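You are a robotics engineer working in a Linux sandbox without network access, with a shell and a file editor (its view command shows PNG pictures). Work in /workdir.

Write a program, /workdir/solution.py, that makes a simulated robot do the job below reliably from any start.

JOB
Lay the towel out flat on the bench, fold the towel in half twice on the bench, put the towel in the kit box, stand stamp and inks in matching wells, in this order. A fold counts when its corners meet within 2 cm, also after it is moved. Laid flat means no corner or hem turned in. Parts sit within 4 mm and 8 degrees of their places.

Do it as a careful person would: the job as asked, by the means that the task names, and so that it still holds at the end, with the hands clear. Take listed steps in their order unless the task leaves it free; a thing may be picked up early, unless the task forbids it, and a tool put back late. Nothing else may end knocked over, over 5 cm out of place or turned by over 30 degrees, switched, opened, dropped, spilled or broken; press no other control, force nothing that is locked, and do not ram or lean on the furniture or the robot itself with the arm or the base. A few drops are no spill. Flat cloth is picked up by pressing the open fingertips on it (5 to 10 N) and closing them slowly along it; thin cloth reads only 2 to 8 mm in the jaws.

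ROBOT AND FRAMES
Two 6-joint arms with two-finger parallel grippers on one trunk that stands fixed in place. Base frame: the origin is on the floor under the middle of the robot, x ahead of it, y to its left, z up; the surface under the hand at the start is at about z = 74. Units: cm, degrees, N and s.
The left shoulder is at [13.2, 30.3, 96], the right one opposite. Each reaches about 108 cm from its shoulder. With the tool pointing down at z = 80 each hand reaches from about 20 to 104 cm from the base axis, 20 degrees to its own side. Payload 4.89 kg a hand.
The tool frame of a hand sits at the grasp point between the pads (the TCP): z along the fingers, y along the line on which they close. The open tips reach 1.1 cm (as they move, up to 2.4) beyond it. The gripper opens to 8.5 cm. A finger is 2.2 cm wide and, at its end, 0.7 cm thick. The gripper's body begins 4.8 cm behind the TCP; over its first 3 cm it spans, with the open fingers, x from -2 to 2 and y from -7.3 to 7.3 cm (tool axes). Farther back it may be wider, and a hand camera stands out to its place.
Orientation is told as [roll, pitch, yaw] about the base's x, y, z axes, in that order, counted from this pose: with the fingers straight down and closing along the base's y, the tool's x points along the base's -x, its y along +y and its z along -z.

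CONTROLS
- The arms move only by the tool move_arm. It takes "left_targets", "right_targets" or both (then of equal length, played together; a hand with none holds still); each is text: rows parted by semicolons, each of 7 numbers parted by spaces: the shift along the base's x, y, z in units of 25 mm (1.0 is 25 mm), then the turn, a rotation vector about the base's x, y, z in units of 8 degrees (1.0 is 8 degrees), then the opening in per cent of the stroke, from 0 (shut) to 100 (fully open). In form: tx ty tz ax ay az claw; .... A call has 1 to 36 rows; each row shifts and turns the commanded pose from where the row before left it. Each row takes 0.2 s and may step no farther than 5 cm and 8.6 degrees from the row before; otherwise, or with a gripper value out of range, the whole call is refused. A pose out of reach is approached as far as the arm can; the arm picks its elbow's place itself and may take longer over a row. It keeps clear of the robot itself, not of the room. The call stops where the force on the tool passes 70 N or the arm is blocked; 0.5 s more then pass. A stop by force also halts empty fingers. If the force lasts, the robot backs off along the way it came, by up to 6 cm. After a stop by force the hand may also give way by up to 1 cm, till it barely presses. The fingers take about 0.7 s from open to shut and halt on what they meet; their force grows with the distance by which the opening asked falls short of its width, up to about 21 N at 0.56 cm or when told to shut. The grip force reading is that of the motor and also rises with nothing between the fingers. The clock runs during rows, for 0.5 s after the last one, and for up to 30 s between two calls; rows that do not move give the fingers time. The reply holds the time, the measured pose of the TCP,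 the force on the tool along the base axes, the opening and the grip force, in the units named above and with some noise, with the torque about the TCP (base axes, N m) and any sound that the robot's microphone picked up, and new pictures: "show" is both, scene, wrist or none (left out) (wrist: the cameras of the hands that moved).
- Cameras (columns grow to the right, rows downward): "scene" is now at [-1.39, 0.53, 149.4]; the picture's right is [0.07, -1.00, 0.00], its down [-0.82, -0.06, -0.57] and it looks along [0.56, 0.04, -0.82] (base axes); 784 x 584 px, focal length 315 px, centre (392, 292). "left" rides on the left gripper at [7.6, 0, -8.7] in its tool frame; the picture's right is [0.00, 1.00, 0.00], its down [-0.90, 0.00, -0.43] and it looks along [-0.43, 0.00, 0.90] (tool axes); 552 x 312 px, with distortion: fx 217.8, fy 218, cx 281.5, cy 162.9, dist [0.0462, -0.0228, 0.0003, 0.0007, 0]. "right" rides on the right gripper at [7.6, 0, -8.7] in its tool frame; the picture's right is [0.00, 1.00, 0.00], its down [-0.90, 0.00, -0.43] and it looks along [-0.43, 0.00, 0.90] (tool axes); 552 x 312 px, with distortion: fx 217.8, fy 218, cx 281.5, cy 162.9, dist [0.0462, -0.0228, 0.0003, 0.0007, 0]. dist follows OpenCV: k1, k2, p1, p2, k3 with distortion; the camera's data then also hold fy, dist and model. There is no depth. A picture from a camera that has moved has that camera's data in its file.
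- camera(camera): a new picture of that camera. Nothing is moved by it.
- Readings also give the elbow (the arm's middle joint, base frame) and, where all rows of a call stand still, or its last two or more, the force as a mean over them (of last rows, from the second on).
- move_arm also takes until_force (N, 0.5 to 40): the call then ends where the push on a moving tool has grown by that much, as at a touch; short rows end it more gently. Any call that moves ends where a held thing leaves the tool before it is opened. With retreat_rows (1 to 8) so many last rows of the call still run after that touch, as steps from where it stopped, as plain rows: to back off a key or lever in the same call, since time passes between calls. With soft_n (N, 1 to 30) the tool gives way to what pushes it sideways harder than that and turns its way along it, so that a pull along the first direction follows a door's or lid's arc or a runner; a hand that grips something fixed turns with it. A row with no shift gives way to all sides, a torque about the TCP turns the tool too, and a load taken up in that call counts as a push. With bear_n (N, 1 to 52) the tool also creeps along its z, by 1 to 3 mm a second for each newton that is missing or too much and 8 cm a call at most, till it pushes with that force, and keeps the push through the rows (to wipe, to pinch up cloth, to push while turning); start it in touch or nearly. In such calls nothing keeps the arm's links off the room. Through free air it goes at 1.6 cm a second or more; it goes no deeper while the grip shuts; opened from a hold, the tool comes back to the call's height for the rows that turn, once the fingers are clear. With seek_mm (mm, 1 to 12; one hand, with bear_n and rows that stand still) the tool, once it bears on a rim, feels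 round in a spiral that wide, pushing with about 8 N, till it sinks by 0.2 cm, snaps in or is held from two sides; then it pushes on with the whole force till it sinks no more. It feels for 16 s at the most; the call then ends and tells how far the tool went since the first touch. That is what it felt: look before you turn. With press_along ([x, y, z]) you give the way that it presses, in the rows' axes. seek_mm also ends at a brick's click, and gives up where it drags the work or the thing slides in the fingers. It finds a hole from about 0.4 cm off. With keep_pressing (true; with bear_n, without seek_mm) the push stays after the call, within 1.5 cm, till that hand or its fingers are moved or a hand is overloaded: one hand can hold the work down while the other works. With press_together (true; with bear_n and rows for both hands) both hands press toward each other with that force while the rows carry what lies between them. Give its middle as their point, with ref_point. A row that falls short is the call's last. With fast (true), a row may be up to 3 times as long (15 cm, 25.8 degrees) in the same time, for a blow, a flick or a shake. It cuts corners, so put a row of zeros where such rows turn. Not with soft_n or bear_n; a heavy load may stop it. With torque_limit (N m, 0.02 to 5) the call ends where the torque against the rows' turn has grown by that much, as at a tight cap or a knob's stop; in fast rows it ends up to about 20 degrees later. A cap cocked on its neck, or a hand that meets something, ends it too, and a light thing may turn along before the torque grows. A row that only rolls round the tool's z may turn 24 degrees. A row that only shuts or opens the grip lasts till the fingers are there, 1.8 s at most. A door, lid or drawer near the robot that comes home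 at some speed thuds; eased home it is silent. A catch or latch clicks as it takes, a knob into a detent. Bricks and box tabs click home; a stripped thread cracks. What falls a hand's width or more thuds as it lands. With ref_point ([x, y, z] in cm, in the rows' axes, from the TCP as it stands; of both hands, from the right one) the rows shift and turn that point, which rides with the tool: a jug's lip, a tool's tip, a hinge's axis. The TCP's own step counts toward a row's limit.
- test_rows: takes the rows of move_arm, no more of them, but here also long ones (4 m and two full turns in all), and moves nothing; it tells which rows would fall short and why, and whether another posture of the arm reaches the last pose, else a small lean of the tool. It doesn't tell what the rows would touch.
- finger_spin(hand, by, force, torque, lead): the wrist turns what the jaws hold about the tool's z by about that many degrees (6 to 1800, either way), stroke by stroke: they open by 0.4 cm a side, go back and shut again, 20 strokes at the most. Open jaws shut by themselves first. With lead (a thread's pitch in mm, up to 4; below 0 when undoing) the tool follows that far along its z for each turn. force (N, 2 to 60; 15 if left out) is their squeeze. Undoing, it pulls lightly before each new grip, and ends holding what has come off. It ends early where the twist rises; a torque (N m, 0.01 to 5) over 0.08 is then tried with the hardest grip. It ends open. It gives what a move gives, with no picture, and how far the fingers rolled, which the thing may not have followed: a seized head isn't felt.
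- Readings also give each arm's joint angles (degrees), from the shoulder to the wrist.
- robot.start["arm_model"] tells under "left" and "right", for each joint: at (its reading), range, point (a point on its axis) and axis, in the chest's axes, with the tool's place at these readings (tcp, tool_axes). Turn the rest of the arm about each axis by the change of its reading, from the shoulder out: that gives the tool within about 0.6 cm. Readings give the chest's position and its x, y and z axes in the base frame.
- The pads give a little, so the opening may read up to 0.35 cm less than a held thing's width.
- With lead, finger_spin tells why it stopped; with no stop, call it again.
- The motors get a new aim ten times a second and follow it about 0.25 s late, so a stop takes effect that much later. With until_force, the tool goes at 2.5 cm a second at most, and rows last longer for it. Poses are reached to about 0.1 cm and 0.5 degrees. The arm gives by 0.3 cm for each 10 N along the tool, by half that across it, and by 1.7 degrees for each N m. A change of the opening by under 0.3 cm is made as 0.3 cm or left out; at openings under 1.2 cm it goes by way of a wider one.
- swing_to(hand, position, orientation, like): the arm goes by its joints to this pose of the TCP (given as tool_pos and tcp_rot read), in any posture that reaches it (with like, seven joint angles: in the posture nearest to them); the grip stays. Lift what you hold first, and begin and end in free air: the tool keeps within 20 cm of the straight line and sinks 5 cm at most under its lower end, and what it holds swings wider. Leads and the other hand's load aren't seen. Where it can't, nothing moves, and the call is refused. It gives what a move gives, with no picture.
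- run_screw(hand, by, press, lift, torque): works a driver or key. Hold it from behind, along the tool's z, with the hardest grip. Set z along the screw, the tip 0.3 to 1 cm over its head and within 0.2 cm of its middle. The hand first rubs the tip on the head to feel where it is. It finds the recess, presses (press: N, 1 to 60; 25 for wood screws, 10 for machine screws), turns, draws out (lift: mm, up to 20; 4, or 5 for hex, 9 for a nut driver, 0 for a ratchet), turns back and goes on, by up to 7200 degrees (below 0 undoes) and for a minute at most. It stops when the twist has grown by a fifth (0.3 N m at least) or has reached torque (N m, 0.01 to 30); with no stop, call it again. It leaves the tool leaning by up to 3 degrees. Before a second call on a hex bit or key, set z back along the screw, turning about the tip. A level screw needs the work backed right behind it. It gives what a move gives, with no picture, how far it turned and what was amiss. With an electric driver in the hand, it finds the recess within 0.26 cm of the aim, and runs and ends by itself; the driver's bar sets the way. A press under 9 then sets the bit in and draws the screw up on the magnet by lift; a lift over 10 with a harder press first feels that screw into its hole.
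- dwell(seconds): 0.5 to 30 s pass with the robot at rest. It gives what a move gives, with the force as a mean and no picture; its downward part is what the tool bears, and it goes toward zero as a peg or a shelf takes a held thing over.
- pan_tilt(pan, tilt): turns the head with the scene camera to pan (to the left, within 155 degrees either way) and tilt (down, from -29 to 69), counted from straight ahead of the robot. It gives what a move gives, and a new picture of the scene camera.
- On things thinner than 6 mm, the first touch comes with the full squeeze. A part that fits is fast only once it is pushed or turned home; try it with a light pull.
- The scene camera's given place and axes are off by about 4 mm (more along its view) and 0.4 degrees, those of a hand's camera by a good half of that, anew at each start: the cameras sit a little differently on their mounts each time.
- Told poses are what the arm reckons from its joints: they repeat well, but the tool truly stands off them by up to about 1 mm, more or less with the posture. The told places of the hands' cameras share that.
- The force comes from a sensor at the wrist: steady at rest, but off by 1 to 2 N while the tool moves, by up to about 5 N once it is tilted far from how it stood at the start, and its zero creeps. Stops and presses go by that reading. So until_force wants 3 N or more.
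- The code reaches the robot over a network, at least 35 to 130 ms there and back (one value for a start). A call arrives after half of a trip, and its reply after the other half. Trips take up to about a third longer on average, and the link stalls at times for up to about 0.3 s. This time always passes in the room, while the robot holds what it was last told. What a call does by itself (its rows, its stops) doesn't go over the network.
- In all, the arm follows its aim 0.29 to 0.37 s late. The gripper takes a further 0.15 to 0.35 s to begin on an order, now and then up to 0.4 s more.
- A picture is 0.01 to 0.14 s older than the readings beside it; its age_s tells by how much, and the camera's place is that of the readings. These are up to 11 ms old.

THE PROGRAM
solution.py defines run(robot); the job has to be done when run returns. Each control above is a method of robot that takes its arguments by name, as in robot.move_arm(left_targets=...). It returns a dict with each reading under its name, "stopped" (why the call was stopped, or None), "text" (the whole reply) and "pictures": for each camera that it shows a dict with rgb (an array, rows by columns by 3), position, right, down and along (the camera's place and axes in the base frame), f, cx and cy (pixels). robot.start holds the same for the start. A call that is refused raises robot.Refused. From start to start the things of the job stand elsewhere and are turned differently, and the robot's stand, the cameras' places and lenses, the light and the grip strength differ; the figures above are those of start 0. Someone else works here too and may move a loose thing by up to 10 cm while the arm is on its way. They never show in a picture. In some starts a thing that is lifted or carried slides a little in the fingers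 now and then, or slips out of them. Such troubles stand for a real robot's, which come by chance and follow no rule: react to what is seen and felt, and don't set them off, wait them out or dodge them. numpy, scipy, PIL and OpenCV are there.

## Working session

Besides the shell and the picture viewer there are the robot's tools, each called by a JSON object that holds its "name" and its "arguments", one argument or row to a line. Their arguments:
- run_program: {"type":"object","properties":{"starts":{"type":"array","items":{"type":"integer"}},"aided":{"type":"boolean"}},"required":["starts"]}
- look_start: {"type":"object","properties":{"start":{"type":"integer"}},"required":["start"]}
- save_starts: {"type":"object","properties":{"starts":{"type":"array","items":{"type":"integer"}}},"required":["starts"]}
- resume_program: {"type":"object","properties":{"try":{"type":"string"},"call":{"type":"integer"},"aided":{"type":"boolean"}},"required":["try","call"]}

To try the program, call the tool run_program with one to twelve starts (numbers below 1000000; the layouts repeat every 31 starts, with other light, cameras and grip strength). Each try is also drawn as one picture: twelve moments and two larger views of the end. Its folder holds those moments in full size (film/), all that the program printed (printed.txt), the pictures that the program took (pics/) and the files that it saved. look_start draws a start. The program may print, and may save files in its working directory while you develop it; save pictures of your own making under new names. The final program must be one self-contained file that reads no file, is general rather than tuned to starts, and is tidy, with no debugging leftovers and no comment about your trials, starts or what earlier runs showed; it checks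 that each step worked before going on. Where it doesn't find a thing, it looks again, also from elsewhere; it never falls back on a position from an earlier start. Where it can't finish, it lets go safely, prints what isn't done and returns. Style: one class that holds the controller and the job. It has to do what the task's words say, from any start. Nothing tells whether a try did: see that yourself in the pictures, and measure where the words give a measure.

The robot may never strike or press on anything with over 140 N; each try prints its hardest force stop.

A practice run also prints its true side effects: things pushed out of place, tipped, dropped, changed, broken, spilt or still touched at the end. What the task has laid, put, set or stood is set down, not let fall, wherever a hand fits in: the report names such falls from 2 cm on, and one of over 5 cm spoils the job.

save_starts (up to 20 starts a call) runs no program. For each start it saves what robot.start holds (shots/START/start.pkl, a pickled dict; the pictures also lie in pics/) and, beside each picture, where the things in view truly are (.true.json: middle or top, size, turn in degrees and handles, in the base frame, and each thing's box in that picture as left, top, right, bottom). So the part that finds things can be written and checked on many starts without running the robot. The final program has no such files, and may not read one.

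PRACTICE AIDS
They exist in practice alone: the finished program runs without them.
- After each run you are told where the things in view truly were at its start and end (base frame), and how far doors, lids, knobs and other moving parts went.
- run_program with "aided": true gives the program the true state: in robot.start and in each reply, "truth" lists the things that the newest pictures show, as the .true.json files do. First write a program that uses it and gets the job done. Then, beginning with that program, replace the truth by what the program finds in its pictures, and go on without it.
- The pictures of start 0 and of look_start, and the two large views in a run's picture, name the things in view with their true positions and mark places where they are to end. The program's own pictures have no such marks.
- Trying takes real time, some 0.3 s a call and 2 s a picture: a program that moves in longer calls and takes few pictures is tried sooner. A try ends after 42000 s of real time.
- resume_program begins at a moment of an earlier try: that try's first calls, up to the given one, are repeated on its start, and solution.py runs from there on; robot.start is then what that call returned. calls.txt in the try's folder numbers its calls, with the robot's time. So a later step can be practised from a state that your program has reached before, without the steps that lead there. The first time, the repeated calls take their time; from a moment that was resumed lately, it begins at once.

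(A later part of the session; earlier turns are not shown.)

```bash
cd /workdir && for d in runs/146_*; do echo "== ${d##*start}"; grep -h -E ">> K (land|f1.see)" $d/log.txt | cut -c6-150 | sed 's/(hem,end,z) //; s/| top.* w.*//; s/top.* w/w/' | sed -n '1p;3,4p'; done; cat dev/at.py | head -30; ls runs/146_start224/pics | tail -12
```

```text
== 120
== 125
f1.see 121 [[-0.5,-0.5,0.0],[-0.6,-0.1,0.4]] | 0.7/0.7 
land E50 135 [[0.0,0.0,0.0],[0.5,-0.3,0.0],[4.3,-3.5,0.0],[5.1,-5.6,0.3]] | 7.6/7.6 w 0.31 8.48
land E60 143 [[0.0,0.0,0.0],[0.5,-0.4,0.1],[0.1,-7.1,0.3],[6.5,-10.5,0.2]] | 12.3/12.4 w 0.31 8.48
== 151
f1.see 170 [[-0.3,0.7,1.3],[-0.4,0.2,0.3]] | 0.8/1.5 
land E60 184 [[0.0,0.0,0.6],[0.3,0.3,0.9],[-6.9,-8.7,0.2],[-5.8,-7.7,0.2]] | 11.5/11.5 w 0.26 8.51
land E50 192 [[0.0,0.0,0.5],[0.3,0.3,0.8],[-6.7,-14.1,0.2],[-3.7,-7.6,0.2]] | 16.0/16.0 w 0.26 8.51
== 156
f1.see 126 [[-0.4,0.8,1.2],[-0.5,0.6,0.1]] | 0.9/1.5 
land E50 140 [[0.0,0.0,0.0],[0.4,0.6,0.1],[0.7,-3.2,0.0],[3.3,-2.4,1.2]] | 4.2/4.3 w 0.23 8.47
land E60 150 [[0.0,0.0,0.0],[0.4,0.7,0.1],[-2.1,-10.0,0.2],[5.7,-4.4,0.0]] | 11.0/11.0 w 0.23 8.47
== 182
f1.see 109 [[-8.9,-2.8,0.0],[-0.7,-1.6,0.0]] | 9.3/9.3 
== 187
f1.see 133 [[0.2,0.4,1.3],[-0.1,-0.3,0.2]] | 0.4/1.4 
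land E50 167 [[0.0,0.0,0.0],[0.0,-0.2,0.2],[-3.4,-7.6,0.2],[2.1,-11.2,0.8]] | 11.4/11.4 w 0.25 8.51
land E60 177 [[0.0,0.0,0.0],[0.1,-0.2,0.2],[2.7,-9.4,0.0],[5.0,-11.5,0.7]] | 12.5/12.6 w 0.25 8.51
== 201
f1.see 148 [[0.4,0.2,0.6],[-3.7,0.6,0.1]] | 3.7/3.7 
== 215
f1.see 160 [[0.2,-0.1,0.8],[-0.0,0.3,0.2]] | 0.3/0.8 
land E50 188 [[0.0,0.0,0.0],[-0.1,0.2,0.1],[2.5,1.9,0.4],[-3.2,-13.5,3.6]] | 16.4/16.7 w 8.51 0.21
land E60 196 [[0.0,0.0,0.0],[0.0,0.1,0.2],[2.5,-3.8,1.2],[0.4,-12.6,0.7]] | 12.7/12.7 w 8.51 0.21
== 217
f1.see 145 [[-0.4,-0.2,0.4],[-0.0,-0.2,0.7]] | 0.4/0.7 
land E60 169 [[0.0,0.0,0.1],[0.0,0.3,0.7],[-8.6,-9.8,0.2],[-4.5,-5.3,0.2]] | 13.2/13.2 w 0.29 8.51
land E50 177 [[0.0,0.0,0.2],[0.0,0.3,0.7],[-2.4,-9.8,0.2],[4.9,-3.8,0.0]] | 10.4/10.4 w 0.29 8.51
== 223
f1.see 127 [[0.3,0.1,1.0],[-1.3,1.4,0.6]] | 1.9/2.0 
land E60 149 [[0.0,0.0,0.3],[1.3,1.4,0.9],[-2.6,-7.8,0.2],[-1.9,-4.8,0.2]] | 10.0/10.0 w 0.36 8.52
land E50 159 [[0.0,0.0,0.2],[1.2,1.5,0.8],[1.3,-9.4,0.3],[4.6,-3.0,0.0]] | 10.9/10.9 w 0.32 8.52
== 224
f1.see 123 [[-0.2,-0.0,0.5],[-0.5,-0.2,0.0]] | 0.5/0.5 
land E50 137 [[0.0,0.0,0.0],[0.4,0.2,0.0],[3.9,-3.7,0.0],[5.0,-4.6,0.3]] | 6.8/6.8 w 0.24 8.52
land E60 145 [[0.0,0.0,0.0],[0.4,0.2,0.0],[-0.2,-9.2,0.4],[1.6,-9.5,0.3]] | 9.8/9.8 w 0.24 8.52
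== 97
f1.see 107 [[-0.6,0.3,0.0],[-0.6,0.1,0.2]] | 0.7/0.7 
land E60 121 [[0.0,0.0,0.0],[0.6,0.1,0.2],[-8.5,-8.4,0.2],[5.1,-4.7,0.0]] | 14.1/14.1 w 0.31 8.52
land E50 131 [[0.0,0.0,0.0],[0.6,0.1,0.1],[-3.3,-11.7,0.2],[1.7,-9.2,0.0]] | 12.4/12.4 w 0.24 8.52
import sys,glob,cv2,numpy as np,re,json
# at.py RUN_startN:call,call ... -> tmp/a.png  (pictures by my call numbers)
T=[]; Z='-z' in sys.argv
for a in sys.argv[1+Z:]:
    r,p=a.split(':'); d=f'/workdir/runs/{r.replace("_","_start")}'
    fs=sorted(glob.glob(d+'/pics/*.png')); fs=[f for f in fs if not f.split('/')[-1].startswith('000')]
    ns=[int(re.match(r'\D*(\d+)',l).group(1)) for l in open(d+'/calls.txt') if re.search(r'\b(camera|pan_tilt)\b',l)]
    for q in p.split(','):
        i=min(range(len(ns)),key=lambda i:abs(ns[i]-int(q))); f=fs[i+len(fs)-len(ns)]; im=cv2.imread(f)
        if 'scene' in f:
            c=json.load(open(f[:-4]+'.json')); t=[t for t in json.load(open(f[:-4]+'.true.json')) if t['name']=='towel'] if glob.glob(f[:-4]+'.true.json') else []
            P=np.array([54,15,79.])-c['position']; z=P@c['along']; x,y=int(c['cx']+c['f']*(P@c['right'])/z),int(c['cy']+c['f']*(P@c['down'])/z)
            im=cv2.resize(im[y-62:y+62,x-110:x+110],(552,312),interpolation=cv2.INTER_CUBIC)
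        elif Z: im=cv2.resize(im[120:250,170:400],(552,312),interpolation=cv2.INTER_CUBIC)
        im=(255*(im/255)**.7).astype(np.uint8); cv2.putText(im,f'{r} {ns[i]} '+f.split('_')[-1][:-4],(3,14),0,.5,(0,0,255)); T.append(im)
n=3 if len(T)>4 else 2
while len(T)%n: T.append(0*T[0])
cv2.imwrite('/workdir/tmp/a.png',np.vstack([np.hstack(T[i:i+n]) for i in range(0,len(T),n)]))
187_scene.json
187_scene.png
189_scene.json
189_scene.png
190_left.json
190_left.png
194_left.json
194_left.png
196_left.json
196_left.png
197_scene.json
197_scene.png
```

```bash
cd /workdir && sed -i 's/P=np.array(\[54,15,79.\])/P=np.array([54,38,77.])/' dev/at.py && python3 dev/at.py 146_224:137,139 146_156:140 146_125:135 146_97:121 146_151:184
```

```text
(no output)
```

View /workdir/tmp/a.png

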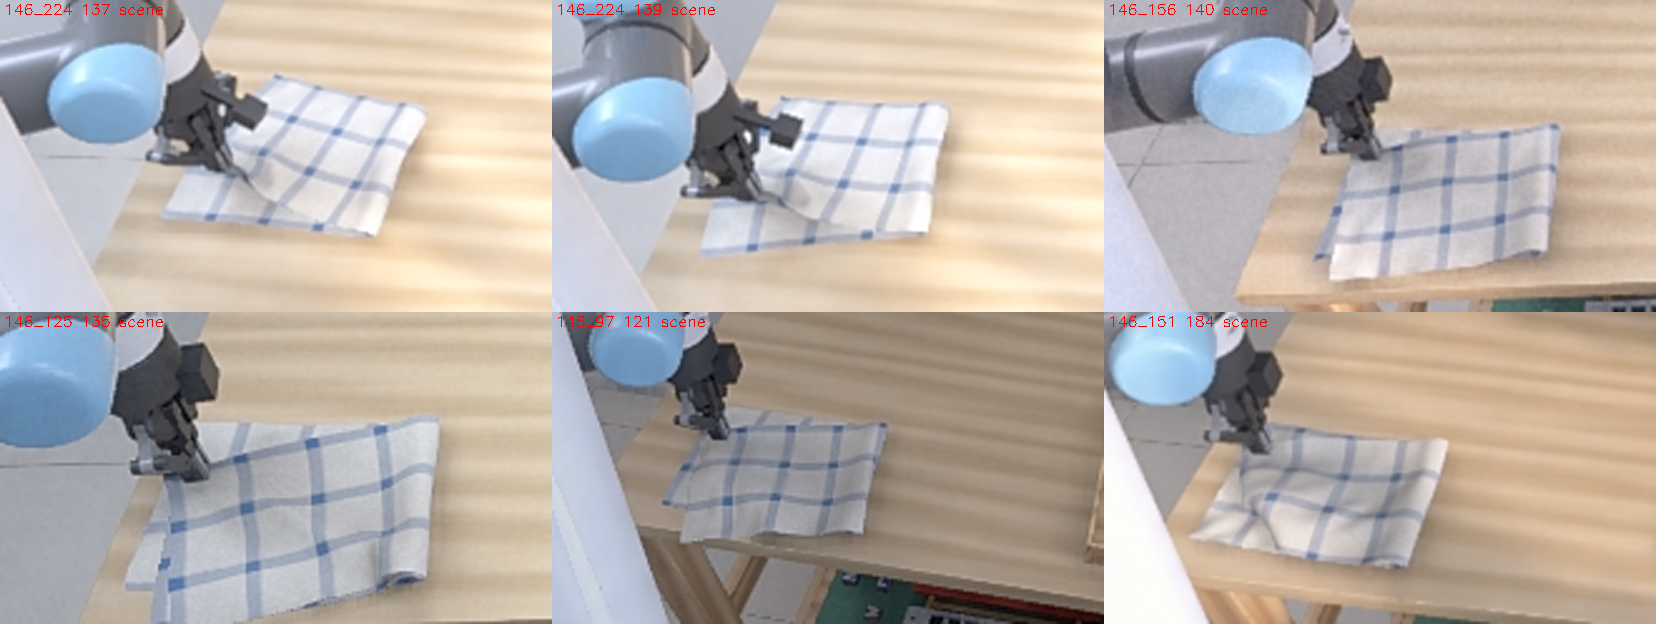

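```bash
cd /workdir && cp dev/v.py dev/v146.py; for r in $(seq 115 144); do d=$(ls -d runs/${r}_* 2>/dev/null | head -1); [ -n "$d" ] && echo "$r: $(grep -h -A1 '^VARS' $d/solution.py | tr '\n' ' ' | cut -c1-230)"; done; cat dev/v144.py | cut -c1-260 | head -50
```

```text
115: 
116: 
117: 
118: 
119: 
120: 
121: 
122: 
123: 
124: 
125: 
126: 
127: 
128: 
129: 
130: 
131: 
132: 
133: 
134: VARS=[('ga(a,4.2,0); up(a,4); ga(b,8.2,3.5); up(b,3.2); ga(b,7,2); shut(b,4); regrip(a)',''), ('ga(a,4.2,0); up(a,4); ga(b,8.2,3.5,22); up(b,3.2); ga(b,7,2,22); shut(b,12); regrip(a)',''), 
135: 
136: 
137: 
138: 
139: 
140: VARS=[('ga(b); ga(a)',''),('ga(a,b)','')] 
141: VARS=[('','LAX=1.4; FLAT_BY=370; UNDERLAP[1]=1.6'),('','LAX=1.4; FLAT_BY=370; UNDERLAP[1]=1.3')] 
142: VARS=[('','CREASE_BITES.update({2:%s,4:%s})'%v) for v in ((2.3,5.3),(2.0,3.8),(2.0,5.3),(2.3,3.8))] KEYS=[[-0.22, 0.33, 151.11], [-1.1, 0.49, 149.77], [-0.96, 0.75, 149.97], [-0.99, -2.21, 150.33], [-1.4, 0.65, 149.4], [-1.06, 1.1
143: VARS=[('','PINCH=%s'%(v,)) for v in ((4.6,4,9),(4.6,25,9),(4.6,10,3),(4.6,5,4))] KEYS=[[-0.22, 0.33, 151.11], [-1.1, 0.49, 149.77], [-0.96, 0.75, 149.97], [-0.99, -2.21, 150.33], [-1.4, 0.65, 149.4], [-1.06, 1.16, 149.91], [0.12, 
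144: VARS=[('','OPEN,STAND=%s,%s'%(o,s)) for s in(1,0) for o in (5.7,6.1,6.5)] KEYS=[[-0.22, 0.33, 151.11], [-0.96, -0.54, 149.96], [-0.83, 1.59, 150.33], [-0.99, -2.21, 150.33], [-1.4, 0.65, 149.4], [-1.06, 1.16, 149.91], [0.12, 0.57,
LAX=2.5; FLAT_BY=420; BAD=6; HEM_INSET=1.8; HEM_LEAN=0; CREASE_BITES.update({2:3.1,4:3.1})
pics=lambda j:[j.picture(h) for h in HANDS]
def _ridge(j,poses,c):
    if c.layers==1: return KitJob.pinch_ridge(j,poses,c)
    a,b=poses
    j.go({h:[j.shifted(p,z=76.5)] for h,p in poses.items()},opening=OPEN); j.settle(poses); k=C_(j); w=j.toward(c.heading)
    off=[(j.pose(b)[:2]-k[m,:2].mean(0))@w for m in(j.inner,~j.inner)]; w0=j.width(b)
    j.stroke(dict.fromkeys(poses,np.zeros(2)),0.,12,(4,11,4)); w=j.width(b),j.width(a); z=j.pose(b)[2]-74
    j.move({h:[j.shifted(poses[h],z=78)] for h in HANDS},step=1.); j.picture(b); log('>> LIFTED',j.n,b,'open',w0,'off',F_(off),'z %.2f'%z,*w,'>',j.width(b),j.width(a))
Dev.pinch_ridge=_ridge
def _flight(j,c,b,t):
    L=KitJob.flight(j,c,b,t)
    if c.layers==2 and STAND: L[:,4]=0
    return L
Dev.flight=_flight
def _release(j,op):
    j.ends={h:j.pose(h) for h in HANDS}
    if j.phase!='f2' or not STAND: return KitJob.release_ridge(j,op)
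    way=j.toward(j.plan.berth.heading); j.settle(j.ends); j.stroke(dict.fromkeys(HANDS,way),5.,8,(4,4,1)); j.lift(HANDS,5,step=1.5); pics(j); K_(j,'free')
    j.move({h:[j.aside(h,j.pose(h))] for h in HANDS})
Dev.release_ridge=_release
_fa=Dev.fold_across
def _across(j,c):
    c=_fa(j,c); w=j.toward(j.plan.berth.heading); m=sum(j.ends.values())[:2]/2
    return j.changed(c,middle=c.middle+((m-c.middle)@w)*w,heading=j.plan.berth.heading,drop=20.5,depth=23.6)
Dev.fold_across=_across
def _crease(j,poses,c):
    way,op=j.toward(c.heading),5.2; roll=j.roll_over(PAD_THICKNESS,op); a,b=poses
    poses={h:p+[*op/2*way,0,0,*-roll*way] for h,p in poses.items()}
    j.go({h:[j.shifted(p,z=77)] for h,p in poses.items()},opening=op); j.settle(poses); pics(j)
    j.stroke(dict.fromkeys(poses,way),0.,10,(4,9,3),PAD_THICKNESS); pics(j); log('>> SWEPT',j.n,b,j.width(b),j.width(a))
Dev.pinch_crease=_crease
VARS=[('','OPEN,STAND=%s,%s'%(o,s)) for s in(1,0) for o in (5.7,6.1,6.5)]
KEYS=[[-0.22, 0.33, 151.11], [-0.96, -0.54, 149.96], [-0.83, 1.59, 150.33], [-0.99, -2.21, 150.33], [-1.4, 0.65, 149.4], [-1.06, 1.16, 149.91], [0.12, 0.57, 151.89], [-1.02, 0.34, 149.86], [-0.78, -0.2, 150.17], [-0.72, 0.23, 150.26], [-0.73, 0.86, 150.2], [-0
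```

```bash
cd /workdir && for r in $(seq 110 145); do d=$(ls -d runs/${r}_* 2>/dev/null | head -1); [ -n "$d" ] && grep -h -o -E "stroke\(.*" $d/solution.py | cut -c1-110; done | sort | uniq -c | sort -rn | awk '{$1="";print}' | head -32; echo; grep -h -A6 "^def ga" runs/140_*/solution.py | head -8 | cut -c1-250; bash dev/k.sh 144 "LIFTED|f2.hang" | cut -c1-120; bash dev/k.sh 143 "VAR|LIFTED|f2.hang" | cut -c1-110 | paste - - | head -24
```

```text
 stroke({hand: stand.out for hand, stand in stands.items()}, 7.2, 5, (1, 8, 4), -HOVER)
 stroke({hand: grip.out for hand, grip in grips.items()}, 0.0, force, (4, rows, 3),
 stroke(self, ways, opening, force, timing, thickness=0.0):
 stroke(dict.fromkeys(poses, way), 0.0, RIDGE_FORCE, (4, 9, 3), PAD_THICKNESS)
 stroke(ways, opening, force, (before, during - 2, after), thickness)
 stroke(dict.fromkeys(poses, np.zeros(2)), rest, RIDGE_FORCE, (4, 9, 3))
 stroke(dict.fromkeys(HANDS,0*way),0.,f,(4,rows,3)); K()
 stroke(dict.fromkeys(gatherer, 0 * way), 0.0, 4, (2, 5, 3))
 stroke(dict.fromkeys(poses, 0 * way), 0.0, RIDGE_FORCE, (4, 9, 3))
 stroke(dict.fromkeys(HANDS,0*way),to,f,(4,8,3)); K(); pic(); print([round(j.pose(h)[2],2) for h in HANDS])
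 stroke({h:0*way},to,f,(4,9,3)); K()
 stroke(dict.fromkeys(poses, np.zeros(2)), 0.0, RIDGE_FORCE, (4, 9, 3))
 stroke({b:hem},0.,10,(4,9,3),th); K(); up(b,1)
 stroke(dict.fromkeys(HANDS,0*way),to,f,(4,8,3)); K(); pic()
 stroke({hand: way}, 0.0, RIDGE_FORCE, (4, 9, 3), PAD_THICKNESS)
 stroke({b:0*way},op+1,6,(2,5,1)); j.to_height({b:q},3)
 stroke({b:0*way},0.,f,(4,9,3)); w=j.width(b); z=j.pose(b)[2]; j.to_height({b:q},4.5); j.picture(b)
 stroke(dict.fromkeys(poses,way),0.,force,(4,8,3),th)
 stroke(dict.fromkeys(edges, way), 0.0, RIDGE_FORCE, (4, 9, 3), PAD_THICKNESS)
 stroke({h:0*way},op,8,(2,6,1)); up(h,2.5); j.picture(h); K()
 stroke({b:way},0.,10,(4,9,3),PAD_THICKNESS); log('>> SWEPT',j.n,b,j.width(b),wa)
 stroke({a:way},0.,10,(4,9,3),PAD_THICKNESS); wa=j.width(a); j.lift([a],BXLIFT,step=1.); j.picture(b)
 stroke(dict.fromkeys(poses,way),0.,10,(4,9,3),th); [j.picture(h) for h in poses]; log('>> SWEPT',j.n,*[j.width
 stroke(dict.fromkeys(poses,way),0.,10,(4,9,3),PAD_THICKNESS); pics(j); log('>> SWEPT',j.n,b,j.width(b),j.width
 stroke(dict.fromkeys(poses,np.zeros(2)),0.,f,(4,n,4)); w=j.width(b)
 stroke(dict.fromkeys(poses,np.zeros(2)),0.,12,(4,11,4)); w=j.width(b),j.width(a); z=j.pose(b)[2]-74
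 stroke(dict.fromkeys(poses, 0 * way), 0.0, 4, (2, 5, 3))
 stroke(dict.fromkeys(p,0*way),to,f,(4,rows,3))
 stroke(dict.fromkeys(p,0*way),0.,f,(2,5,3))
 stroke(dict.fromkeys(hands,way),4.5,8,(4,4,1)); j.lift(hands,5,step=1.5); [j.picture(h) for h in hands]
 stroke(dict.fromkeys(S,np.zeros(2)),0.,10,(4,10,3))
 stroke(dict.fromkeys(HANDS,way),5.,8,(4,4,1)); j.lift(HANDS,5,step=1.5); pics(j); K_(j,'free')

def gaps(j,tag):
    if 'towel' not in j.truth: return
    K=np.array(j.truth['towel']['own_corners']); d=lambda a,b:round(float(np.linalg.norm(K[a]-K[b])),1)
    A=np.array([[*j.site.ahead,0],[*j.site.left,0],[0,0,1]]); low=K[:,2].argmin()
    log('>> GAP',tag,j.n,'03/12',d(0,3),d(1,2),*(['01/23',d(0,1),d(2,3),'02/13',d(0,2),d(1,3),str(r1((K-[*K[low,:2],74.1])@A.T)).replace(' ','')] if d(0,1)<25 else [r1(A@(K[0]-K[3])),r1(A@(K[1]-K[2]))]),'top',round(j.truth['towel']['top_z']-74,1))

Dev.phase=''; ROUGH_TOLERANCE=STRIP_TOLERANCE=PAD_TOLERANCE=9; Dev.inner=None
--
== 108
LIFTED 120 left open 6.53 off -0.3 -0.1 z 0.48 0.41 0.41 > 0.41 0.41
== 120
LIFTED 115 right open 6.52 off -0.3 0.5 z 0.59 0.6 0.36 > 0.32 0.36
== 156
LIFTED 167 left open 5.77 off -0.3 0.0 z 0.35 1.07 0.32 > 1.07 0.32
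== 182
LIFTED 146 right open 6.12 off 0.1 0.2 z 0.34 0.48 0.67 > 0.36 0.67
== 187
LIFTED 142 left open 6.52 off 0.4 -0.2 z 0.36 0.4 0.65 > 0.4 0.61
== 201
LIFTED 139 right open 5.76 off -0.3 0.3 z 0.53 0.85 0.33 > 0.4 0.29
== 215
LIFTED 170 left open 5.73 off 0.1 -0.6 z 0.37 0.48 0.53 > 0.44 0.48
== 217
LIFTED 162 left open 6.12 off 0.1 -0.1 z 0.26 0.48 0.79 > 0.44 0.68
== 223
LIFTED 230 right open 5.76 off -0.2 0.5 z 0.34 0.92 1.0 > 0.8 0.92
== 224
LIFTED 146 right open 6.12 off 0.1 0.2 z 0.37 0.59 0.56 > 0.56 0.56
== 94
LIFTED 139 right open 6.12 off -0.5 0.4 z 0.36 0.55 0.72 > 0.47 0.72
== 97
LIFTED 156 right open 6.55 off -0.3 0.3 z 0.28 0.84 0.31 > 0.36 0.31
== 108	VAR 3
LIFTED 187 left 0.29 0.29 0.41	== 120
VAR 1	== 156
VAR 1	== 182
VAR 2	LIFTED 165 right 0.53 0.24 0.36
== 187	VAR 0
LIFTED 228 right 0.25 0.25 0.36	== 201
VAR 0	LIFTED 178 left 0.36 0.36 0.4
== 204	VAR 1
== 208	VAR 2
== 215	VAR 3
== 217	VAR 0
LIFTED 141 right 0.64 0.64 0.59	== 223
VAR 2	LIFTED 183 right 0.64 0.28 0.24
== 224	VAR 3
LIFTED 161 left 0.27 0.27 0.36	
```

```bash
cd /workdir && for r in $(seq 108 145); do d=$(ls -d runs/${r}_* 2>/dev/null | head -1); [ -n "$d" ] && grep -q -E "stroke\(.*(, rest,|,to,)" $d/solution.py && echo "$r ($(ls -d runs/${r}_* | wc -l)): $(grep -h -E 'rest ?=|rest\)|for .*\bto\b.* in' $d/solution.py | cut -c1-220 | head -3)"; done
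```

```text
113 (1): 
114 (1): 
115 (1): 
116 (1): 
117 (1): 
118 (1): 
119 (1): 
120 (1): 
121 (1): 
122 (1): 
123 (1): 
124 (1):     def gather(self, poses, opening, rest):
125 (1):     def gather(self, poses, opening, rest):
126 (1):     def gather(self, poses, opening, rest):
127 (1):     def gather(self, poses, opening, rest):
128 (1):     def gather(self, poses, opening, rest):
129 (1):     def gather(self, poses, opening, rest):
130 (1):     def gather(self, poses, opening, rest):
131 (1):     def gather(self, poses, opening, rest):
132 (1):     def gather(self, poses, opening, rest):
133 (12):     def gather(self, poses, opening, rest):
134 (12):     def gather(self, poses, opening, rest):
135 (1):     def gather(self, poses, opening, rest):
136 (1):     def gather(self, poses, opening, rest):
137 (1):     def gather(self, poses, opening, rest):
138 (1):     def gather(self, poses, opening, rest):
139 (1):     def gather(self, poses, opening, rest):
```

```bash
cd /workdir && for r in $(seq 113 123); do d=$(ls -d runs/${r}_* | head -1); echo "== $r: $(tail -12 $d/solution.py | grep -v SAVED | grep -E 'ga\(|gather|pin\(|pn\(' | tail -2 | cut -c1-200)"; done; grep -h "self.gather(" runs/13[349]_*/solution.py | sort | uniq; echo; for d in runs/1[1-4]*; do grep -h -E "stroke .*w0\.[5-9]" $d/log.txt >/dev/null; done; python3 - <<'EOF'
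import glob,re,collections
c=collections.Counter()
for f in glob.glob('/workdir/runs/*/calls.txt'):
    for l in open(f):
        if 'bear_n' in l:
            c[l[:0]]+=1; ex=l; break
print(ex[:300])
EOF
```

```text
== 113:     def gather(to,z,f=10):
OPS='''stand(0,5.4); gather(1.6,.6); to(6,6); pic(); hang()'''; MORE=-.5
== 114:     def gather(to,z,f=10):
OPS='''stand((.2,.5),5.2); j.picture(a); pic(); gather(1.2,.5); to(6,6); pic(); hang()'''; MORE=-.5
== 115:     def gather(to,z,f=10):
== 116:     def gather(to,z,f=10):
OPS='''stand((.2,.5),6.5); gather(4.0,.8); to(6,6); pic(); hang()'''; MORE=-.5
== 117:     def gather(to,z,f=10):
OPS='''stand((.2,.5),6.5); gather(4.0,.8); to(6,6); pic(); hang()'''; MORE=-.5
== 118:     def gather(to,z,f=10):
OPS='''stand((.2,.5),6.5); gather(4.0,.8); to(6,6); pic(); hang()'''; MORE=-.5
== 119:     def ga(h,to,f=10): cl(h,to,f); pic()
OPS='''to(1,4); st(a,.2,4.6); cl(a); to(3.5,4); K(); st(b,.5,8.); pic(); ga(b,4.0); hs(b,.8); to(6,6); pic(); hang()'''; MORE=-.5
== 120:     def ga(h,to,f=10): cl(h,to,f); pic()
OPS='''stand((.2,.5),4.4); gather(2.0,.35); to(6,6); K(); pic(); hang()'''; MORE=-.5
== 121: 
== 122: 
== 123: OPS='''to(1,4); st(a,.2,6.4); cl(a); to(3.5,4); K(); st(b,.5,8.2); ga(b,3.5); mv(b,3.2); j.set_jaws([b],8.2); st(b,0,8.2); ga(b,2.); ga(b,0.,4); regrip(a,.3,2.8); to(4,4); pic(); hang(21)'''; MORE=0
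        self.gather(gatherer, 7.0, 2.0)
        self.gather(gatherer, WIDE_OPENING, 3.5)
        self.gather(holder, 4.2, 0.0)
        self.gather(poses, RIDGE_OPENING, 0.0)
grep: runs/130_start25/log.txt: No such file or directory
Traceback (most recent call last):
  File "<stdin>", line 7, in <module>
NameError: name 'ex' is not defined. Did you mean: 'hex'?
```

```bash
cd /workdir && python3 - <<'EOF'
import sys; sys.path.insert(0,'dev')
s=open('src/50_towel_hold.py').read()
a=s.index('    def stroke('); b=s.index('    @staticmethod\n    def roll_over')
import textwrap
st=textwrap.dedent(s[a:b]).replace("widths = np.linspace(self.opening[hand], opening, during + 1)","op=opening[hand] if isinstance(opening,dict) else opening; widths = np.linspace(self.opening[hand], op, during + 1)").replace("self.opening[hand] = opening","self.opening[hand] = op")
v=open('dev/v144.py').read()
v=v[:v.index('VARS=')]
v=v.replace(v.split('\n')[0],'LAX=1.6; FLAT_BY=400; BAD=4.5')
i=v.index('def _ridge'); k=v.index('Dev.pinch_ridge')
v=v[:i]+'''def GF(j): return [j.state[h+'_grip_force'] for h in HANDS]
def _ridge(j,poses,c):
    if c.layers==1: return KitJob.pinch_ridge(j,poses,c)
    a,b=poses
    j.go({h:[j.shifted(p,z=76.5)] for h,p in poses.items()},opening=2*CREASE_BITES[2]); j.settle(poses); k=C_(j); w=j.toward(c.heading)
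    off=[(j.pose(b)[:2]-k[m,:2].mean(0))@w for m in(j.inner,~j.inner)]
    j.stroke(dict.fromkeys(poses,np.zeros(2)),{a:GA,b:GB},10,(4,8,4)); w=j.width(b),j.width(a),GF(j); j.picture(b); K_(j,'pin')
    j.move({h:[j.shifted(poses[h],z=78)] for h in HANDS},step=.7); j.picture(b); log('>> LIFTED',j.n,b,'off',F_(off),*w,'>',j.width(b),j.width(a),GF(j))
'''+v[k:]
v=v.replace("way),0.,10,(4,9,3),PAD_THICKNESS); pics(j); log('>> SWEPT',j.n,b,j.width(b),j.width(a))","way),{a:GA,b:GB},10,(4,9,3),PAD_THICKNESS); j.picture(b); log('>> SWEPT',j.n,b,j.width(b),j.width(a),GF(j))").replace("j.settle(poses); pics(j)","j.settle(poses); j.picture(b)").replace("step=1.5); pics(j); K_","step=1.5); j.picture('scene'); K_")
v+=st+'''Dev.stroke=stroke
Dev.holding=lambda j:[h for h in HANDS if j.opening[h]<1.1 and j.width(h)>.06]
def _carry(j,*a,**k):
    KitJob.carry(j,*a,**k)
    if j.phase in('f2','bx') and j.leg==0: j.picture('scene'); K_(j,'hang')
    j.leg=1
Dev.carry=_carry
VARS=[('','GA,GB=%s,%s; CREASE_BITES.update({2:%s,4:3.1})'%(g*same,g,b)) for b in(2.2,3.1) for same in(0,1) for g in (.62,.74,.88)]
'''
open('dev/v.py','w').write(v)
EOF
python3 dev/keys.py 156 182 187 125 215 223 97 217 224 151 201 108 >> dev/v.py && dev/build.sh dev/harness.py dev/gaps.py dev/z.py dev/v.py && cat > tmp/sm.py <<'EOF'
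import sys,os,time; sys.path[:0]=['.','tmp','dev']
import fake, solution as S, numpy as np
j=fake.fake(int(sys.argv[2])); j.__class__=S.Dev; j.n=0; j.idx=0; j.leg=1; j.state['time']=0; exec(S.VARS[int(sys.argv[1])][1],vars(S)); S.log=lambda *a:a[0].startswith(('>> P','>> S','>> L')) and print(*a)
j.state.update(left_grip_force=0,right_grip_force=0)
p=j.plan_lift(j.crease_at(j.site.centre,j.site.angle,34.4,47.3,1)); c=j.crease_after(p); m=c.middle; print('strip',m,c.heading)
j.find_towel=lambda *a:fake.shp(j,j.towel_near,j.toward(j.plan.berth.heading),23.6,17.2)
j.truth={'towel':dict(own_corners=[[*m+[-8.6,s*23.6],74.1] for s in(1,-1,-1,1)],top_z=75,lies_open=1)}; j.inner=np.array([1,1,0,0],bool); j.phase='f1'
j.checked=lambda s,*a:s; j.keep=lambda *a:0; S.K_=lambda *a:0
j.box_towel(j.fold_across(c))
EOF
OMP_NUM_THREADS=1 python3 tmp/sm.py 4 1 2>&1 | tail
```

```text
  File "/workdir/solution.py", line 1855, in easiest_lift
    for plan in self.flights(crease, berth, firsts, budget):
                ~~~~~~~~~~~~^^^^^^^^^^^^^^^^^^^^^^^^^^^^^^^
  File "/workdir/solution.py", line 1875, in flights
    holds, lines = [first], self.flight(crease, berth, turn)
                            ~~~~~~~~~~~^^^^^^^^^^^^^^^^^^^^^
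  File "/workdir/solution.py", line 2329, in _flight
    if c.layers==2 and STAND: L[:,4]=0
                       ^^^^^
NameError: name 'STAND' is not defined
```

```bash
cd /workdir && echo "STAND=1" >> dev/v.py && dev/build.sh dev/harness.py dev/gaps.py dev/z.py dev/v.py && OMP_NUM_THREADS=1 python3 tmp/sm.py 4 1 2>&1 | tail
```

```text
strip [52.1 19. ] 90.0
>> PLAN brink [52.1, 19.0, 90.0]>[65,5,0] c1.1 sense 1/0 span 12.8 drop 21.4 [-90,-21,-21,0] [90,0,0,0]
>> LIFTED 0 left off  0.0  0.0 0.7400015 0.7400015 [0, 0] > 0.7400015 0.7400015 [0, 0]
>> PLAN wall [65.0, 5.0, -0.0]>[69,-21,0] c0.6 sense 1/1 span 12.8 drop 20.5 [-90,-7,-7,10] [90,0,0,10]
>> SWEPT 0 left 0.7400015 0.7400015 [0, 0]
```

{"name": "run_program", "arguments": {
  "starts": [156,182,187,125,215,223,97,217,224,151,201,108],
  "aided": true
}}

```text
start 156: the program ran to its end; ended at 321 s after 131 calls; force stops 0; side effects: towel is still touched; picture: runs/147_start156/film.png
truly, at the start (base frame, cm): towel middle [75.6, 25.4, 76.8], its own corners [[71.7, 38.5, 74.1], [82.8, 27.7, 74.1], [62.9, 14.8, 74.1], [74.1, 34.4, 78.4]], 15% lying open; bench top [82.3, -29.5, 74.0], turned -90.0 degrees; kit box top [58.8, -21.2, 74.5], turned -90.0 degrees; dot stamp middle [59.9, -47.3, 77.6], turned -177.0 degrees; red ink pot middle [66.5, -47.0, 76.9], turned -87.0 degrees; yellow ink pot middle [53.4, -47.7, 76.9], turned -87.0 degrees; green ink pot middle [46.8, -48.0, 76.9], turned -87.0 degrees; blue ink pot middle [73.1, -46.6, 76.9], turned -87.0 degrees; kit box middle [58.8, -24.5, 75.8], turned -90.0 degrees; ink tray middle [59.9, -47.3, 74.5], turned -87.0 degrees
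truly, at the end (base frame, cm): towel middle [55.8, 18.1, 83.1], its own corners [[48.8, 21.8, 74.2], [47.1, 13.1, 74.1], [47.5, 12.2, 74.1], [49.7, 20.9, 74.1]], 13% lying open; bench top [82.3, -29.5, 74.0], turned -90.0 degrees; kit box top [58.8, -21.2, 74.5], turned -90.0 degrees

start 182: the program ran to its end; ended at 409 s after 179 calls; force stops 0; side effects: towel is still touched; picture: runs/147_start182/film.png
truly, at the start (base frame, cm): towel middle [68.1, 37.6, 76.2], its own corners [[67.6, 50.8, 74.1], [73.5, 36.9, 74.1], [51.5, 34.9, 74.1], [74.1, 46.7, 74.1]], 20% lying open; bench top [82.3, -19.5, 74.0], turned -90.0 degrees; kit box top [58.8, -11.2, 74.5], turned -90.0 degrees; dot stamp middle [61.0, -39.8, 77.6], turned -78.0 degrees; red ink pot middle [67.8, -39.9, 76.9], turned 178.0 degrees; yellow ink pot middle [53.5, -39.3, 76.9], turned -89.0 degrees; green ink pot middle [46.9, -39.4, 76.9], turned -89.0 degrees; blue ink pot middle [73.7, -39.8, 76.9], turned 107.0 degrees; kit box middle [58.8, -14.5, 75.8], turned -90.0 degrees; ink tray middle [60.1, -39.1, 74.5], turned -89.0 degrees
truly, at the end (base frame, cm): towel middle [52.8, 33.1, 76.5], its own corners [[44.8, 49.7, 75.6], [44.9, 15.4, 75.4], [44.9, 15.0, 74.1], [45.4, 50.0, 75.2]], 38% lying open; blue ink pot middle [73.7, -39.8, 76.9], turned 107.0 degrees

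start 187: the program ran to its end; ended at 346 s after 142 calls; force stops 0; side effects: none; picture: runs/147_start187/film.png
truly, at the start (base frame, cm): towel middle [75.6, 25.4, 76.8], its own corners [[71.7, 38.5, 74.1], [82.8, 27.7, 74.1], [62.9, 14.8, 74.1], [74.1, 34.4, 78.4]], 15% lying open; bench top [82.3, -29.5, 74.0], turned -90.0 degrees; kit box top [58.8, -21.2, 74.5], turned -90.0 degrees; dot stamp middle [59.9, -47.3, 77.6], turned -177.0 degrees; red ink pot middle [66.5, -47.0, 76.9], turned -87.0 degrees; yellow ink pot middle [53.4, -47.7, 76.9], turned -87.0 degrees; green ink pot middle [46.8, -48.0, 76.9], turned -87.0 degrees; blue ink pot middle [73.1, -46.6, 76.9], turned -87.0 degrees; kit box middle [58.8, -24.5, 75.8], turned -90.0 degrees; ink tray middle [59.9, -47.3, 74.5], turned -87.0 degrees
truly, at the end (base frame, cm): towel middle [53.3, 0.4, 74.9], its own corners [[40.7, 0.4, 74.1], [42.7, 9.1, 75.1], [41.0, 8.5, 74.2], [39.3, -0.7, 74.2]], 24% lying open; bench top [82.3, -29.5, 74.0], turned -90.0 degrees; kit box top [58.8, -21.2, 74.5], turned -90.0 degrees; dot stamp middle [59.9, -47.3, 77.6], turned -177.0 degrees; red ink pot middle [66.5, -47.0, 76.9], turned -87.0 degrees; yellow ink pot middle [53.4, -47.7, 76.9], turned -87.0 degrees; green ink pot middle [46.8, -48.0, 76.9], turned -87.0 degrees; blue ink pot middle [73.1, -46.6, 76.9], turned -87.0 degrees; kit box middle [58.8, -24.5, 75.8], turned -90.0 degrees; ink tray middle [59.9, -47.3, 74.5], turned -87.0 degrees

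start 125: the program ran to its end; ended at 426 s after 188 calls; force stops 0; side effects: towel is still touched; picture: runs/147_start125/film.png
truly, at the start (base frame, cm): towel middle [75.6, 25.4, 76.8], its own corners [[71.7, 38.5, 74.1], [82.8, 27.7, 74.1], [62.9, 14.8, 74.1], [74.1, 34.4, 78.4]], 15% lying open; bench top [82.3, -29.5, 74.0], turned -90.0 degrees; kit box top [58.8, -21.2, 74.5], turned -90.0 degrees; dot stamp middle [59.9, -47.3, 77.6], turned -177.0 degrees; red ink pot middle [66.5, -47.0, 76.9], turned -87.0 degrees; yellow ink pot middle [53.4, -47.7, 76.9], turned -87.0 degrees; green ink pot middle [46.8, -48.0, 76.9], turned -87.0 degrees; blue ink pot middle [73.1, -46.6, 76.9], turned -87.0 degrees; ink tray middle [59.9, -47.3, 74.5], turned -87.0 degrees; kit box middle [58.8, -24.5, 75.8], turned -90.0 degrees
truly, at the end (base frame, cm): towel middle [56.3, 22.7, 81.1], its own corners [[49.7, 31.9, 74.7], [51.5, 15.5, 76.7], [50.2, 14.3, 74.1], [49.8, 31.8, 74.5]], 17% lying open; dot stamp middle [59.9, -47.3, 77.6], turned -177.0 degrees; yellow ink pot middle [53.4, -47.7, 76.9], turned -87.0 degrees; green ink pot middle [46.8, -48.0, 76.9], turned -87.0 degrees

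start 215: the program ran to its end; ended at 407 s after 172 calls; force stops 0; side effects: none; picture: runs/147_start215/film.png
truly, at the start (base frame, cm): towel middle [75.5, 8.5, 76.5], its own corners [[66.1, 18.9, 74.1], [80.6, 13.0, 74.1], [66.6, -3.4, 74.1], [73.0, 19.3, 76.6]], 18% lying open; bench top [87.3, -54.5, 74.0], turned -90.0 degrees; kit box top [63.8, -46.2, 74.5], turned -90.0 degrees; dot stamp middle [68.6, -71.1, 77.6], turned -175.0 degrees; red ink pot middle [76.4, -71.1, 76.9], turned -84.0 degrees; yellow ink pot middle [62.0, -71.6, 76.9], turned -85.0 degrees; green ink pot middle [55.4, -72.2, 76.9], turned -85.0 degrees; blue ink pot middle [81.7, -70.1, 76.9], turned -85.0 degrees; kit box middle [63.8, -49.5, 75.8], turned -90.0 degrees; ink tray middle [68.6, -71.1, 74.5], turned -85.0 degrees
truly, at the end (base frame, cm): towel middle [58.9, -3.5, 74.5], its own corners [[50.7, -21.6, 74.4], [51.4, 15.9, 74.1], [51.1, 15.7, 74.9], [51.8, -20.5, 76.0]], 41% lying open; kit box top [63.8, -46.2, 74.5], turned -90.0 degrees; kit box middle [63.8, -49.5, 75.8], turned -90.0 degrees

start 223: the program ran to its end; ended at 267 s after 109 calls; force stops 0; side effects: none; picture: runs/147_start223/film.png
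truly, at the start (base frame, cm): towel middle [79.7, 32.9, 76.8], its own corners [[80.4, 46.1, 74.1], [85.2, 31.4, 74.1], [64.9, 29.6, 74.1], [82.0, 40.7, 78.9]], 17% lying open; bench top [87.3, -24.5, 74.0], turned -90.0 degrees; kit box top [63.8, -16.2, 74.5], turned -90.0 degrees; dot stamp middle [67.1, -43.4, 77.6], turned -81.0 degrees; red ink pot middle [74.3, -41.4, 76.9], turned -80.0 degrees; yellow ink pot middle [61.3, -43.8, 76.9], turned -80.0 degrees; green ink pot middle [54.8, -45.0, 76.9], turned -80.0 degrees; blue ink pot middle [80.8, -40.2, 76.9], turned -80.0 degrees; ink tray middle [67.8, -42.6, 74.5], turned -80.0 degrees; kit box middle [63.8, -19.5, 75.8], turned -90.0 degrees
truly, at the end (base frame, cm): towel middle [56.3, 23.9, 74.3], its own corners [[48.3, 2.1, 74.3], [48.8, 45.7, 75.1], [48.6, 46.2, 74.1], [48.3, 1.9, 74.1]], 48% lying open; bench top [87.3, -24.5, 74.0], turned -90.0 degrees

start 97: the program ran to its end; ended at 364 s after 148 calls; force stops 0; side effects: none; picture: runs/147_start97/film.png
truly, at the start (base frame, cm): towel middle [75.1, 41.6, 76.3], its own corners [[68.3, 52.6, 74.1], [80.9, 44.3, 74.1], [69.0, 32.4, 74.1], [69.4, 52.3, 74.3]], 17% lying open; bench top [87.3, -14.5, 74.0], turned -90.0 degrees; kit box top [63.8, -6.2, 74.5], turned -90.0 degrees; dot stamp middle [68.7, -31.5, 77.6], turned -172.0 degrees; red ink pot middle [75.2, -30.6, 76.9], turned -82.0 degrees; yellow ink pot middle [62.2, -32.5, 76.9], turned -82.0 degrees; green ink pot middle [55.6, -33.4, 76.9], turned -82.0 degrees; blue ink pot middle [81.8, -29.7, 76.9], turned -82.0 degrees; ink tray middle [68.7, -31.5, 74.5], turned -82.0 degrees; kit box middle [63.8, -9.5, 75.8], turned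 -90.0 degrees
truly, at the end (base frame, cm): towel middle [58.9, 22.8, 74.8], its own corners [[46.3, 16.9, 74.1], [45.7, 18.3, 74.4], [46.0, 18.1, 74.5], [47.2, 22.8, 74.1]], 23% lying open; bench top [87.3, -14.5, 74.0], turned -90.0 degrees; kit box top [63.8, -6.2, 74.5], turned -90.0 degrees; dot stamp middle [68.7, -31.5, 77.6], turned -172.0 degrees; red ink pot middle [75.2, -30.6, 76.9], turned -82.0 degrees; yellow ink pot middle [62.2, -32.5, 76.9], turned -82.0 degrees; green ink pot middle [55.6, -33.4, 76.9], turned -82.0 degrees; blue ink pot middle [81.8, -29.7, 76.9], turned -82.0 degrees; kit box middle [63.8, -9.5, 75.8], turned -90.0 degrees; ink tray middle [68.7, -31.5, 74.5], turned -82.0 degrees

start 217: the program ran to its end; ended at 320 s after 125 calls; force stops 0; side effects: towel is still touched; picture: runs/147_start217/film.png
truly, at the start (base frame, cm): towel middle [58.6, 82.1, 76.2], its own corners [[53.9, 94.4, 74.1], [63.9, 83.2, 74.1], [48.6, 74.0, 74.4], [61.6, 92.4, 74.1]], 18% lying open; bench top [67.3, 15.5, 74.0], turned -90.0 degrees; kit box top [43.8, 23.8, 74.5], turned -90.0 degrees; dot stamp middle [47.8, -0.6, 77.6], turned -175.0 degrees; red ink pot middle [54.4, -0.1, 76.9], turned -85.0 degrees; yellow ink pot middle [41.2, -1.1, 76.9], turned -85.0 degrees; green ink pot middle [34.6, -1.6, 76.9], turned -85.0 degrees; blue ink pot middle [60.9, 0.5, 76.9], turned -85.0 degrees; ink tray middle [47.8, -0.6, 74.5], turned -85.0 degrees; kit box middle [43.8, 20.5, 75.8], turned -90.0 degrees
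truly, at the end (base frame, cm): towel middle [84.7, 2.4, 74.5], its own corners [[100.1, 26.3, 74.8], [99.6, -21.3, 74.6], [69.3, -21.5, 74.1], [69.3, 25.8, 74.1]], 89% lying open; bench top [67.3, 15.5, 74.0], turned -90.0 degrees; kit box top [43.8, 23.8, 74.5], turned -90.0 degrees; dot stamp middle [47.8, -0.6, 77.6], turned -175.0 degrees; red ink pot middle [54.4, -0.1, 76.9], turned -85.0 degrees; yellow ink pot middle [41.2, -1.1, 76.9], turned -85.0 degrees; green ink pot middle [34.6, -1.6, 76.9], turned -85.0 degrees; blue ink pot middle [60.9, 0.5, 76.9], turned -85.0 degrees; yellow t-shirt middle [62.0, -42.5, 76.2], its own corners (two of the hem, then the upper outer ends) [[56.9, -44.8, 74.3], [62.4, -41.9, 74.2], [65.2, -48.7, 74.1], [57.6, -31.0, 74.1]], the middle of its top edge [66.5, -39.0, 74.2], 22% lying open; ink tray middle [47.8, -0.6, 74.5], turned -85.0 degrees; kit box middle [43.8, 20.5, 75.8], turned -90.0 degrees

start 224: the program ran to its end; ended at 409 s after 175 calls; force stops 0; side effects: none; picture: runs/147_start224/film.png
truly, at the start (base frame, cm): towel middle [60.6, 33.3, 76.6], its own corners [[58.7, 46.6, 74.1], [66.7, 32.7, 74.1], [50.8, 26.0, 74.1], [65.0, 42.6, 76.1]], 16% lying open; bench top [77.3, -24.5, 74.0], turned -90.0 degrees; kit box top [53.8, -16.2, 74.5], turned -90.0 degrees; dot stamp middle [56.8, -43.5, 77.6], turned -176.0 degrees; red ink pot middle [63.4, -43.1, 76.9], turned -86.0 degrees; yellow ink pot middle [50.2, -44.0, 76.9], turned -86.0 degrees; green ink pot middle [43.7, -44.5, 76.9], turned -86.0 degrees; blue ink pot middle [70.0, -42.6, 76.9], turned -86.0 degrees; ink tray middle [56.8, -43.5, 74.5], turned -86.0 degrees; kit box middle [53.8, -19.5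, 75.8], turned -90.0 degrees
truly, at the end (base frame, cm): towel middle [64.4, 20.9, 74.7], its own corners [[72.8, 12.0, 74.1], [69.5, 47.5, 77.4], [78.5, 21.9, 74.1], [52.2, 5.0, 75.3]], 47% lying open; bench top [77.3, -24.5, 74.0], turned -90.0 degrees; kit box top [53.8, -16.2, 74.5], turned -90.0 degrees; dot stamp middle [56.8, -43.5, 77.6], turned -176.0 degrees; red ink pot middle [63.4, -43.1, 76.9], turned -86.0 degrees; yellow ink pot middle [50.2, -44.0, 76.9], turned -86.0 degrees; green ink pot middle [43.7, -44.5, 76.9], turned -86.0 degrees; blue ink pot middle [70.0, -42.6, 76.9], turned -86.0 degrees; kit box middle [53.8, -19.5, 75.8], turned -90.0 degrees

start 151: the program ran to its end; ended at 315 s after 137 calls; force stops 0; side effects: towel is still touched; picture: runs/147_start151/film.png
truly, at the start (base frame, cm): towel middle [68.1, 37.6, 76.2], its own corners [[67.6, 50.8, 74.1], [73.5, 36.9, 74.1], [51.5, 34.9, 74.1], [74.1, 46.7, 74.1]], 20% lying open; bench top [82.3, -19.5, 74.0], turned -90.0 degrees; kit box top [58.8, -11.2, 74.5], turned -90.0 degrees; dot stamp middle [61.0, -39.8, 77.6], turned -78.0 degrees; red ink pot middle [67.8, -39.9, 76.9], turned 178.0 degrees; yellow ink pot middle [53.5, -39.3, 76.9], turned -89.0 degrees; green ink pot middle [46.9, -39.4, 76.9], turned -89.0 degrees; blue ink pot middle [73.7, -39.8, 76.9], turned 107.0 degrees; kit box middle [58.8, -14.5, 75.8], turned -90.0 degrees; ink tray middle [60.1, -39.1, 74.5], turned -89.0 degrees
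truly, at the end (base frame, cm): towel middle [58.8, 14.4, 74.6], its own corners [[52.0, 2.3, 74.2], [51.9, 1.8, 74.3], [51.0, 3.4, 74.6], [50.7, 3.9, 74.4]], 25% lying open; dot stamp middle [61.0, -39.8, 77.6], turned -78.0 degrees; red ink pot middle [67.8, -39.9, 76.9], turned 178.0 degrees; yellow ink pot middle [53.5, -39.3, 76.9], turned -89.0 degrees; green ink pot middle [46.9, -39.4, 76.9], turned -89.0 degrees; blue ink pot middle [73.7, -39.8, 76.9], turned 107.0 degrees; kit box middle [58.8, -14.5, 75.8], turned -90.0 degrees

start 201: the program ran to its end; ended at 382 s after 158 calls; force stops 0; side effects: none; picture: runs/147_start201/film.png
truly, at the start (base frame, cm): towel middle [83.3, 38.6, 76.4], its own corners [[79.1, 51.1, 74.1], [89.6, 38.6, 74.1], [69.8, 28.1, 74.1], [82.5, 49.4, 75.8]], 16% lying open; bench top [97.3, -24.5, 74.0], turned -90.0 degrees; kit box top [73.8, -16.2, 74.5], turned -90.0 degrees; dot stamp middle [74.3, -44.2, 77.6], turned -176.0 degrees; red ink pot middle [80.9, -43.7, 76.9], turned -86.0 degrees; yellow ink pot middle [67.7, -44.6, 76.9], turned -86.0 degrees; green ink pot middle [61.1, -45.1, 76.9], turned -86.0 degrees; blue ink pot middle [87.5, -43.2, 76.9], turned -86.0 degrees; ink tray middle [74.3, -44.2, 74.5], turned -86.0 degrees; kit box middle [73.8, -19.5, 75.8], turned -90.0 degrees
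truly, at the end (base frame, cm): towel middle [69.3, 12.1, 74.8], its own corners [[57.3, 4.4, 74.1], [59.2, 2.9, 74.5], [54.5, 16.9, 74.4], [55.5, 17.8, 74.1]], 29% lying open; bench top [97.3, -24.5, 74.0], turned -90.0 degrees; kit box top [73.8, -16.2, 74.5], turned -90.0 degrees; dot stamp middle [74.3, -44.2, 77.6], turned -176.0 degrees; red ink pot middle [80.9, -43.7, 76.9], turned -86.0 degrees; yellow ink pot middle [67.7, -44.6, 76.9], turned -86.0 degrees; green ink pot middle [61.1, -45.1, 76.9], turned -86.0 degrees; blue ink pot middle [87.5, -43.2, 76.9], turned -86.0 degrees; kit box middle [73.8, -19.5, 75.8], turned -90.0 degrees; ink tray middle [74.3, -44.2, 74.5], turned -86.0 degrees

start 108: the program ran to its end; ended at 414 s after 172 calls; force stops 0; side effects: none; picture: runs/147_start108/film.png
truly, at the start (base frame, cm): towel middle [83.3, 38.6, 76.4], its own corners [[79.1, 51.1, 74.1], [89.6, 38.6, 74.1], [69.8, 28.1, 74.1], [82.5, 49.4, 75.8]], 16% lying open; bench top [97.3, -24.5, 74.0], turned -90.0 degrees; kit box top [73.8, -16.2, 74.5], turned -90.0 degrees; dot stamp middle [74.3, -44.2, 77.6], turned -176.0 degrees; red ink pot middle [80.9, -43.7, 76.9], turned -86.0 degrees; yellow ink pot middle [67.7, -44.6, 76.9], turned -86.0 degrees; green ink pot middle [61.1, -45.1, 76.9], turned -86.0 degrees; blue ink pot middle [87.5, -43.2, 76.9], turned -86.0 degrees; ink tray middle [74.3, -44.2, 74.5], turned -86.0 degrees; kit box middle [73.8, -19.5, 75.8], turned -90.0 degrees
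truly, at the end (base frame, cm): towel middle [78.9, 26.8, 74.2], its own corners [[96.0, 3.3, 74.2], [95.1, 48.7, 74.1], [61.8, 50.7, 74.7], [62.5, 4.5, 75.3]], 98% lying open; bench top [97.3, -24.5, 74.0], turned -90.0 degrees; kit box top [73.8, -16.2, 74.5], turned -90.0 degrees; kit box middle [73.8, -19.5, 75.8], turned -90.0 degrees
```

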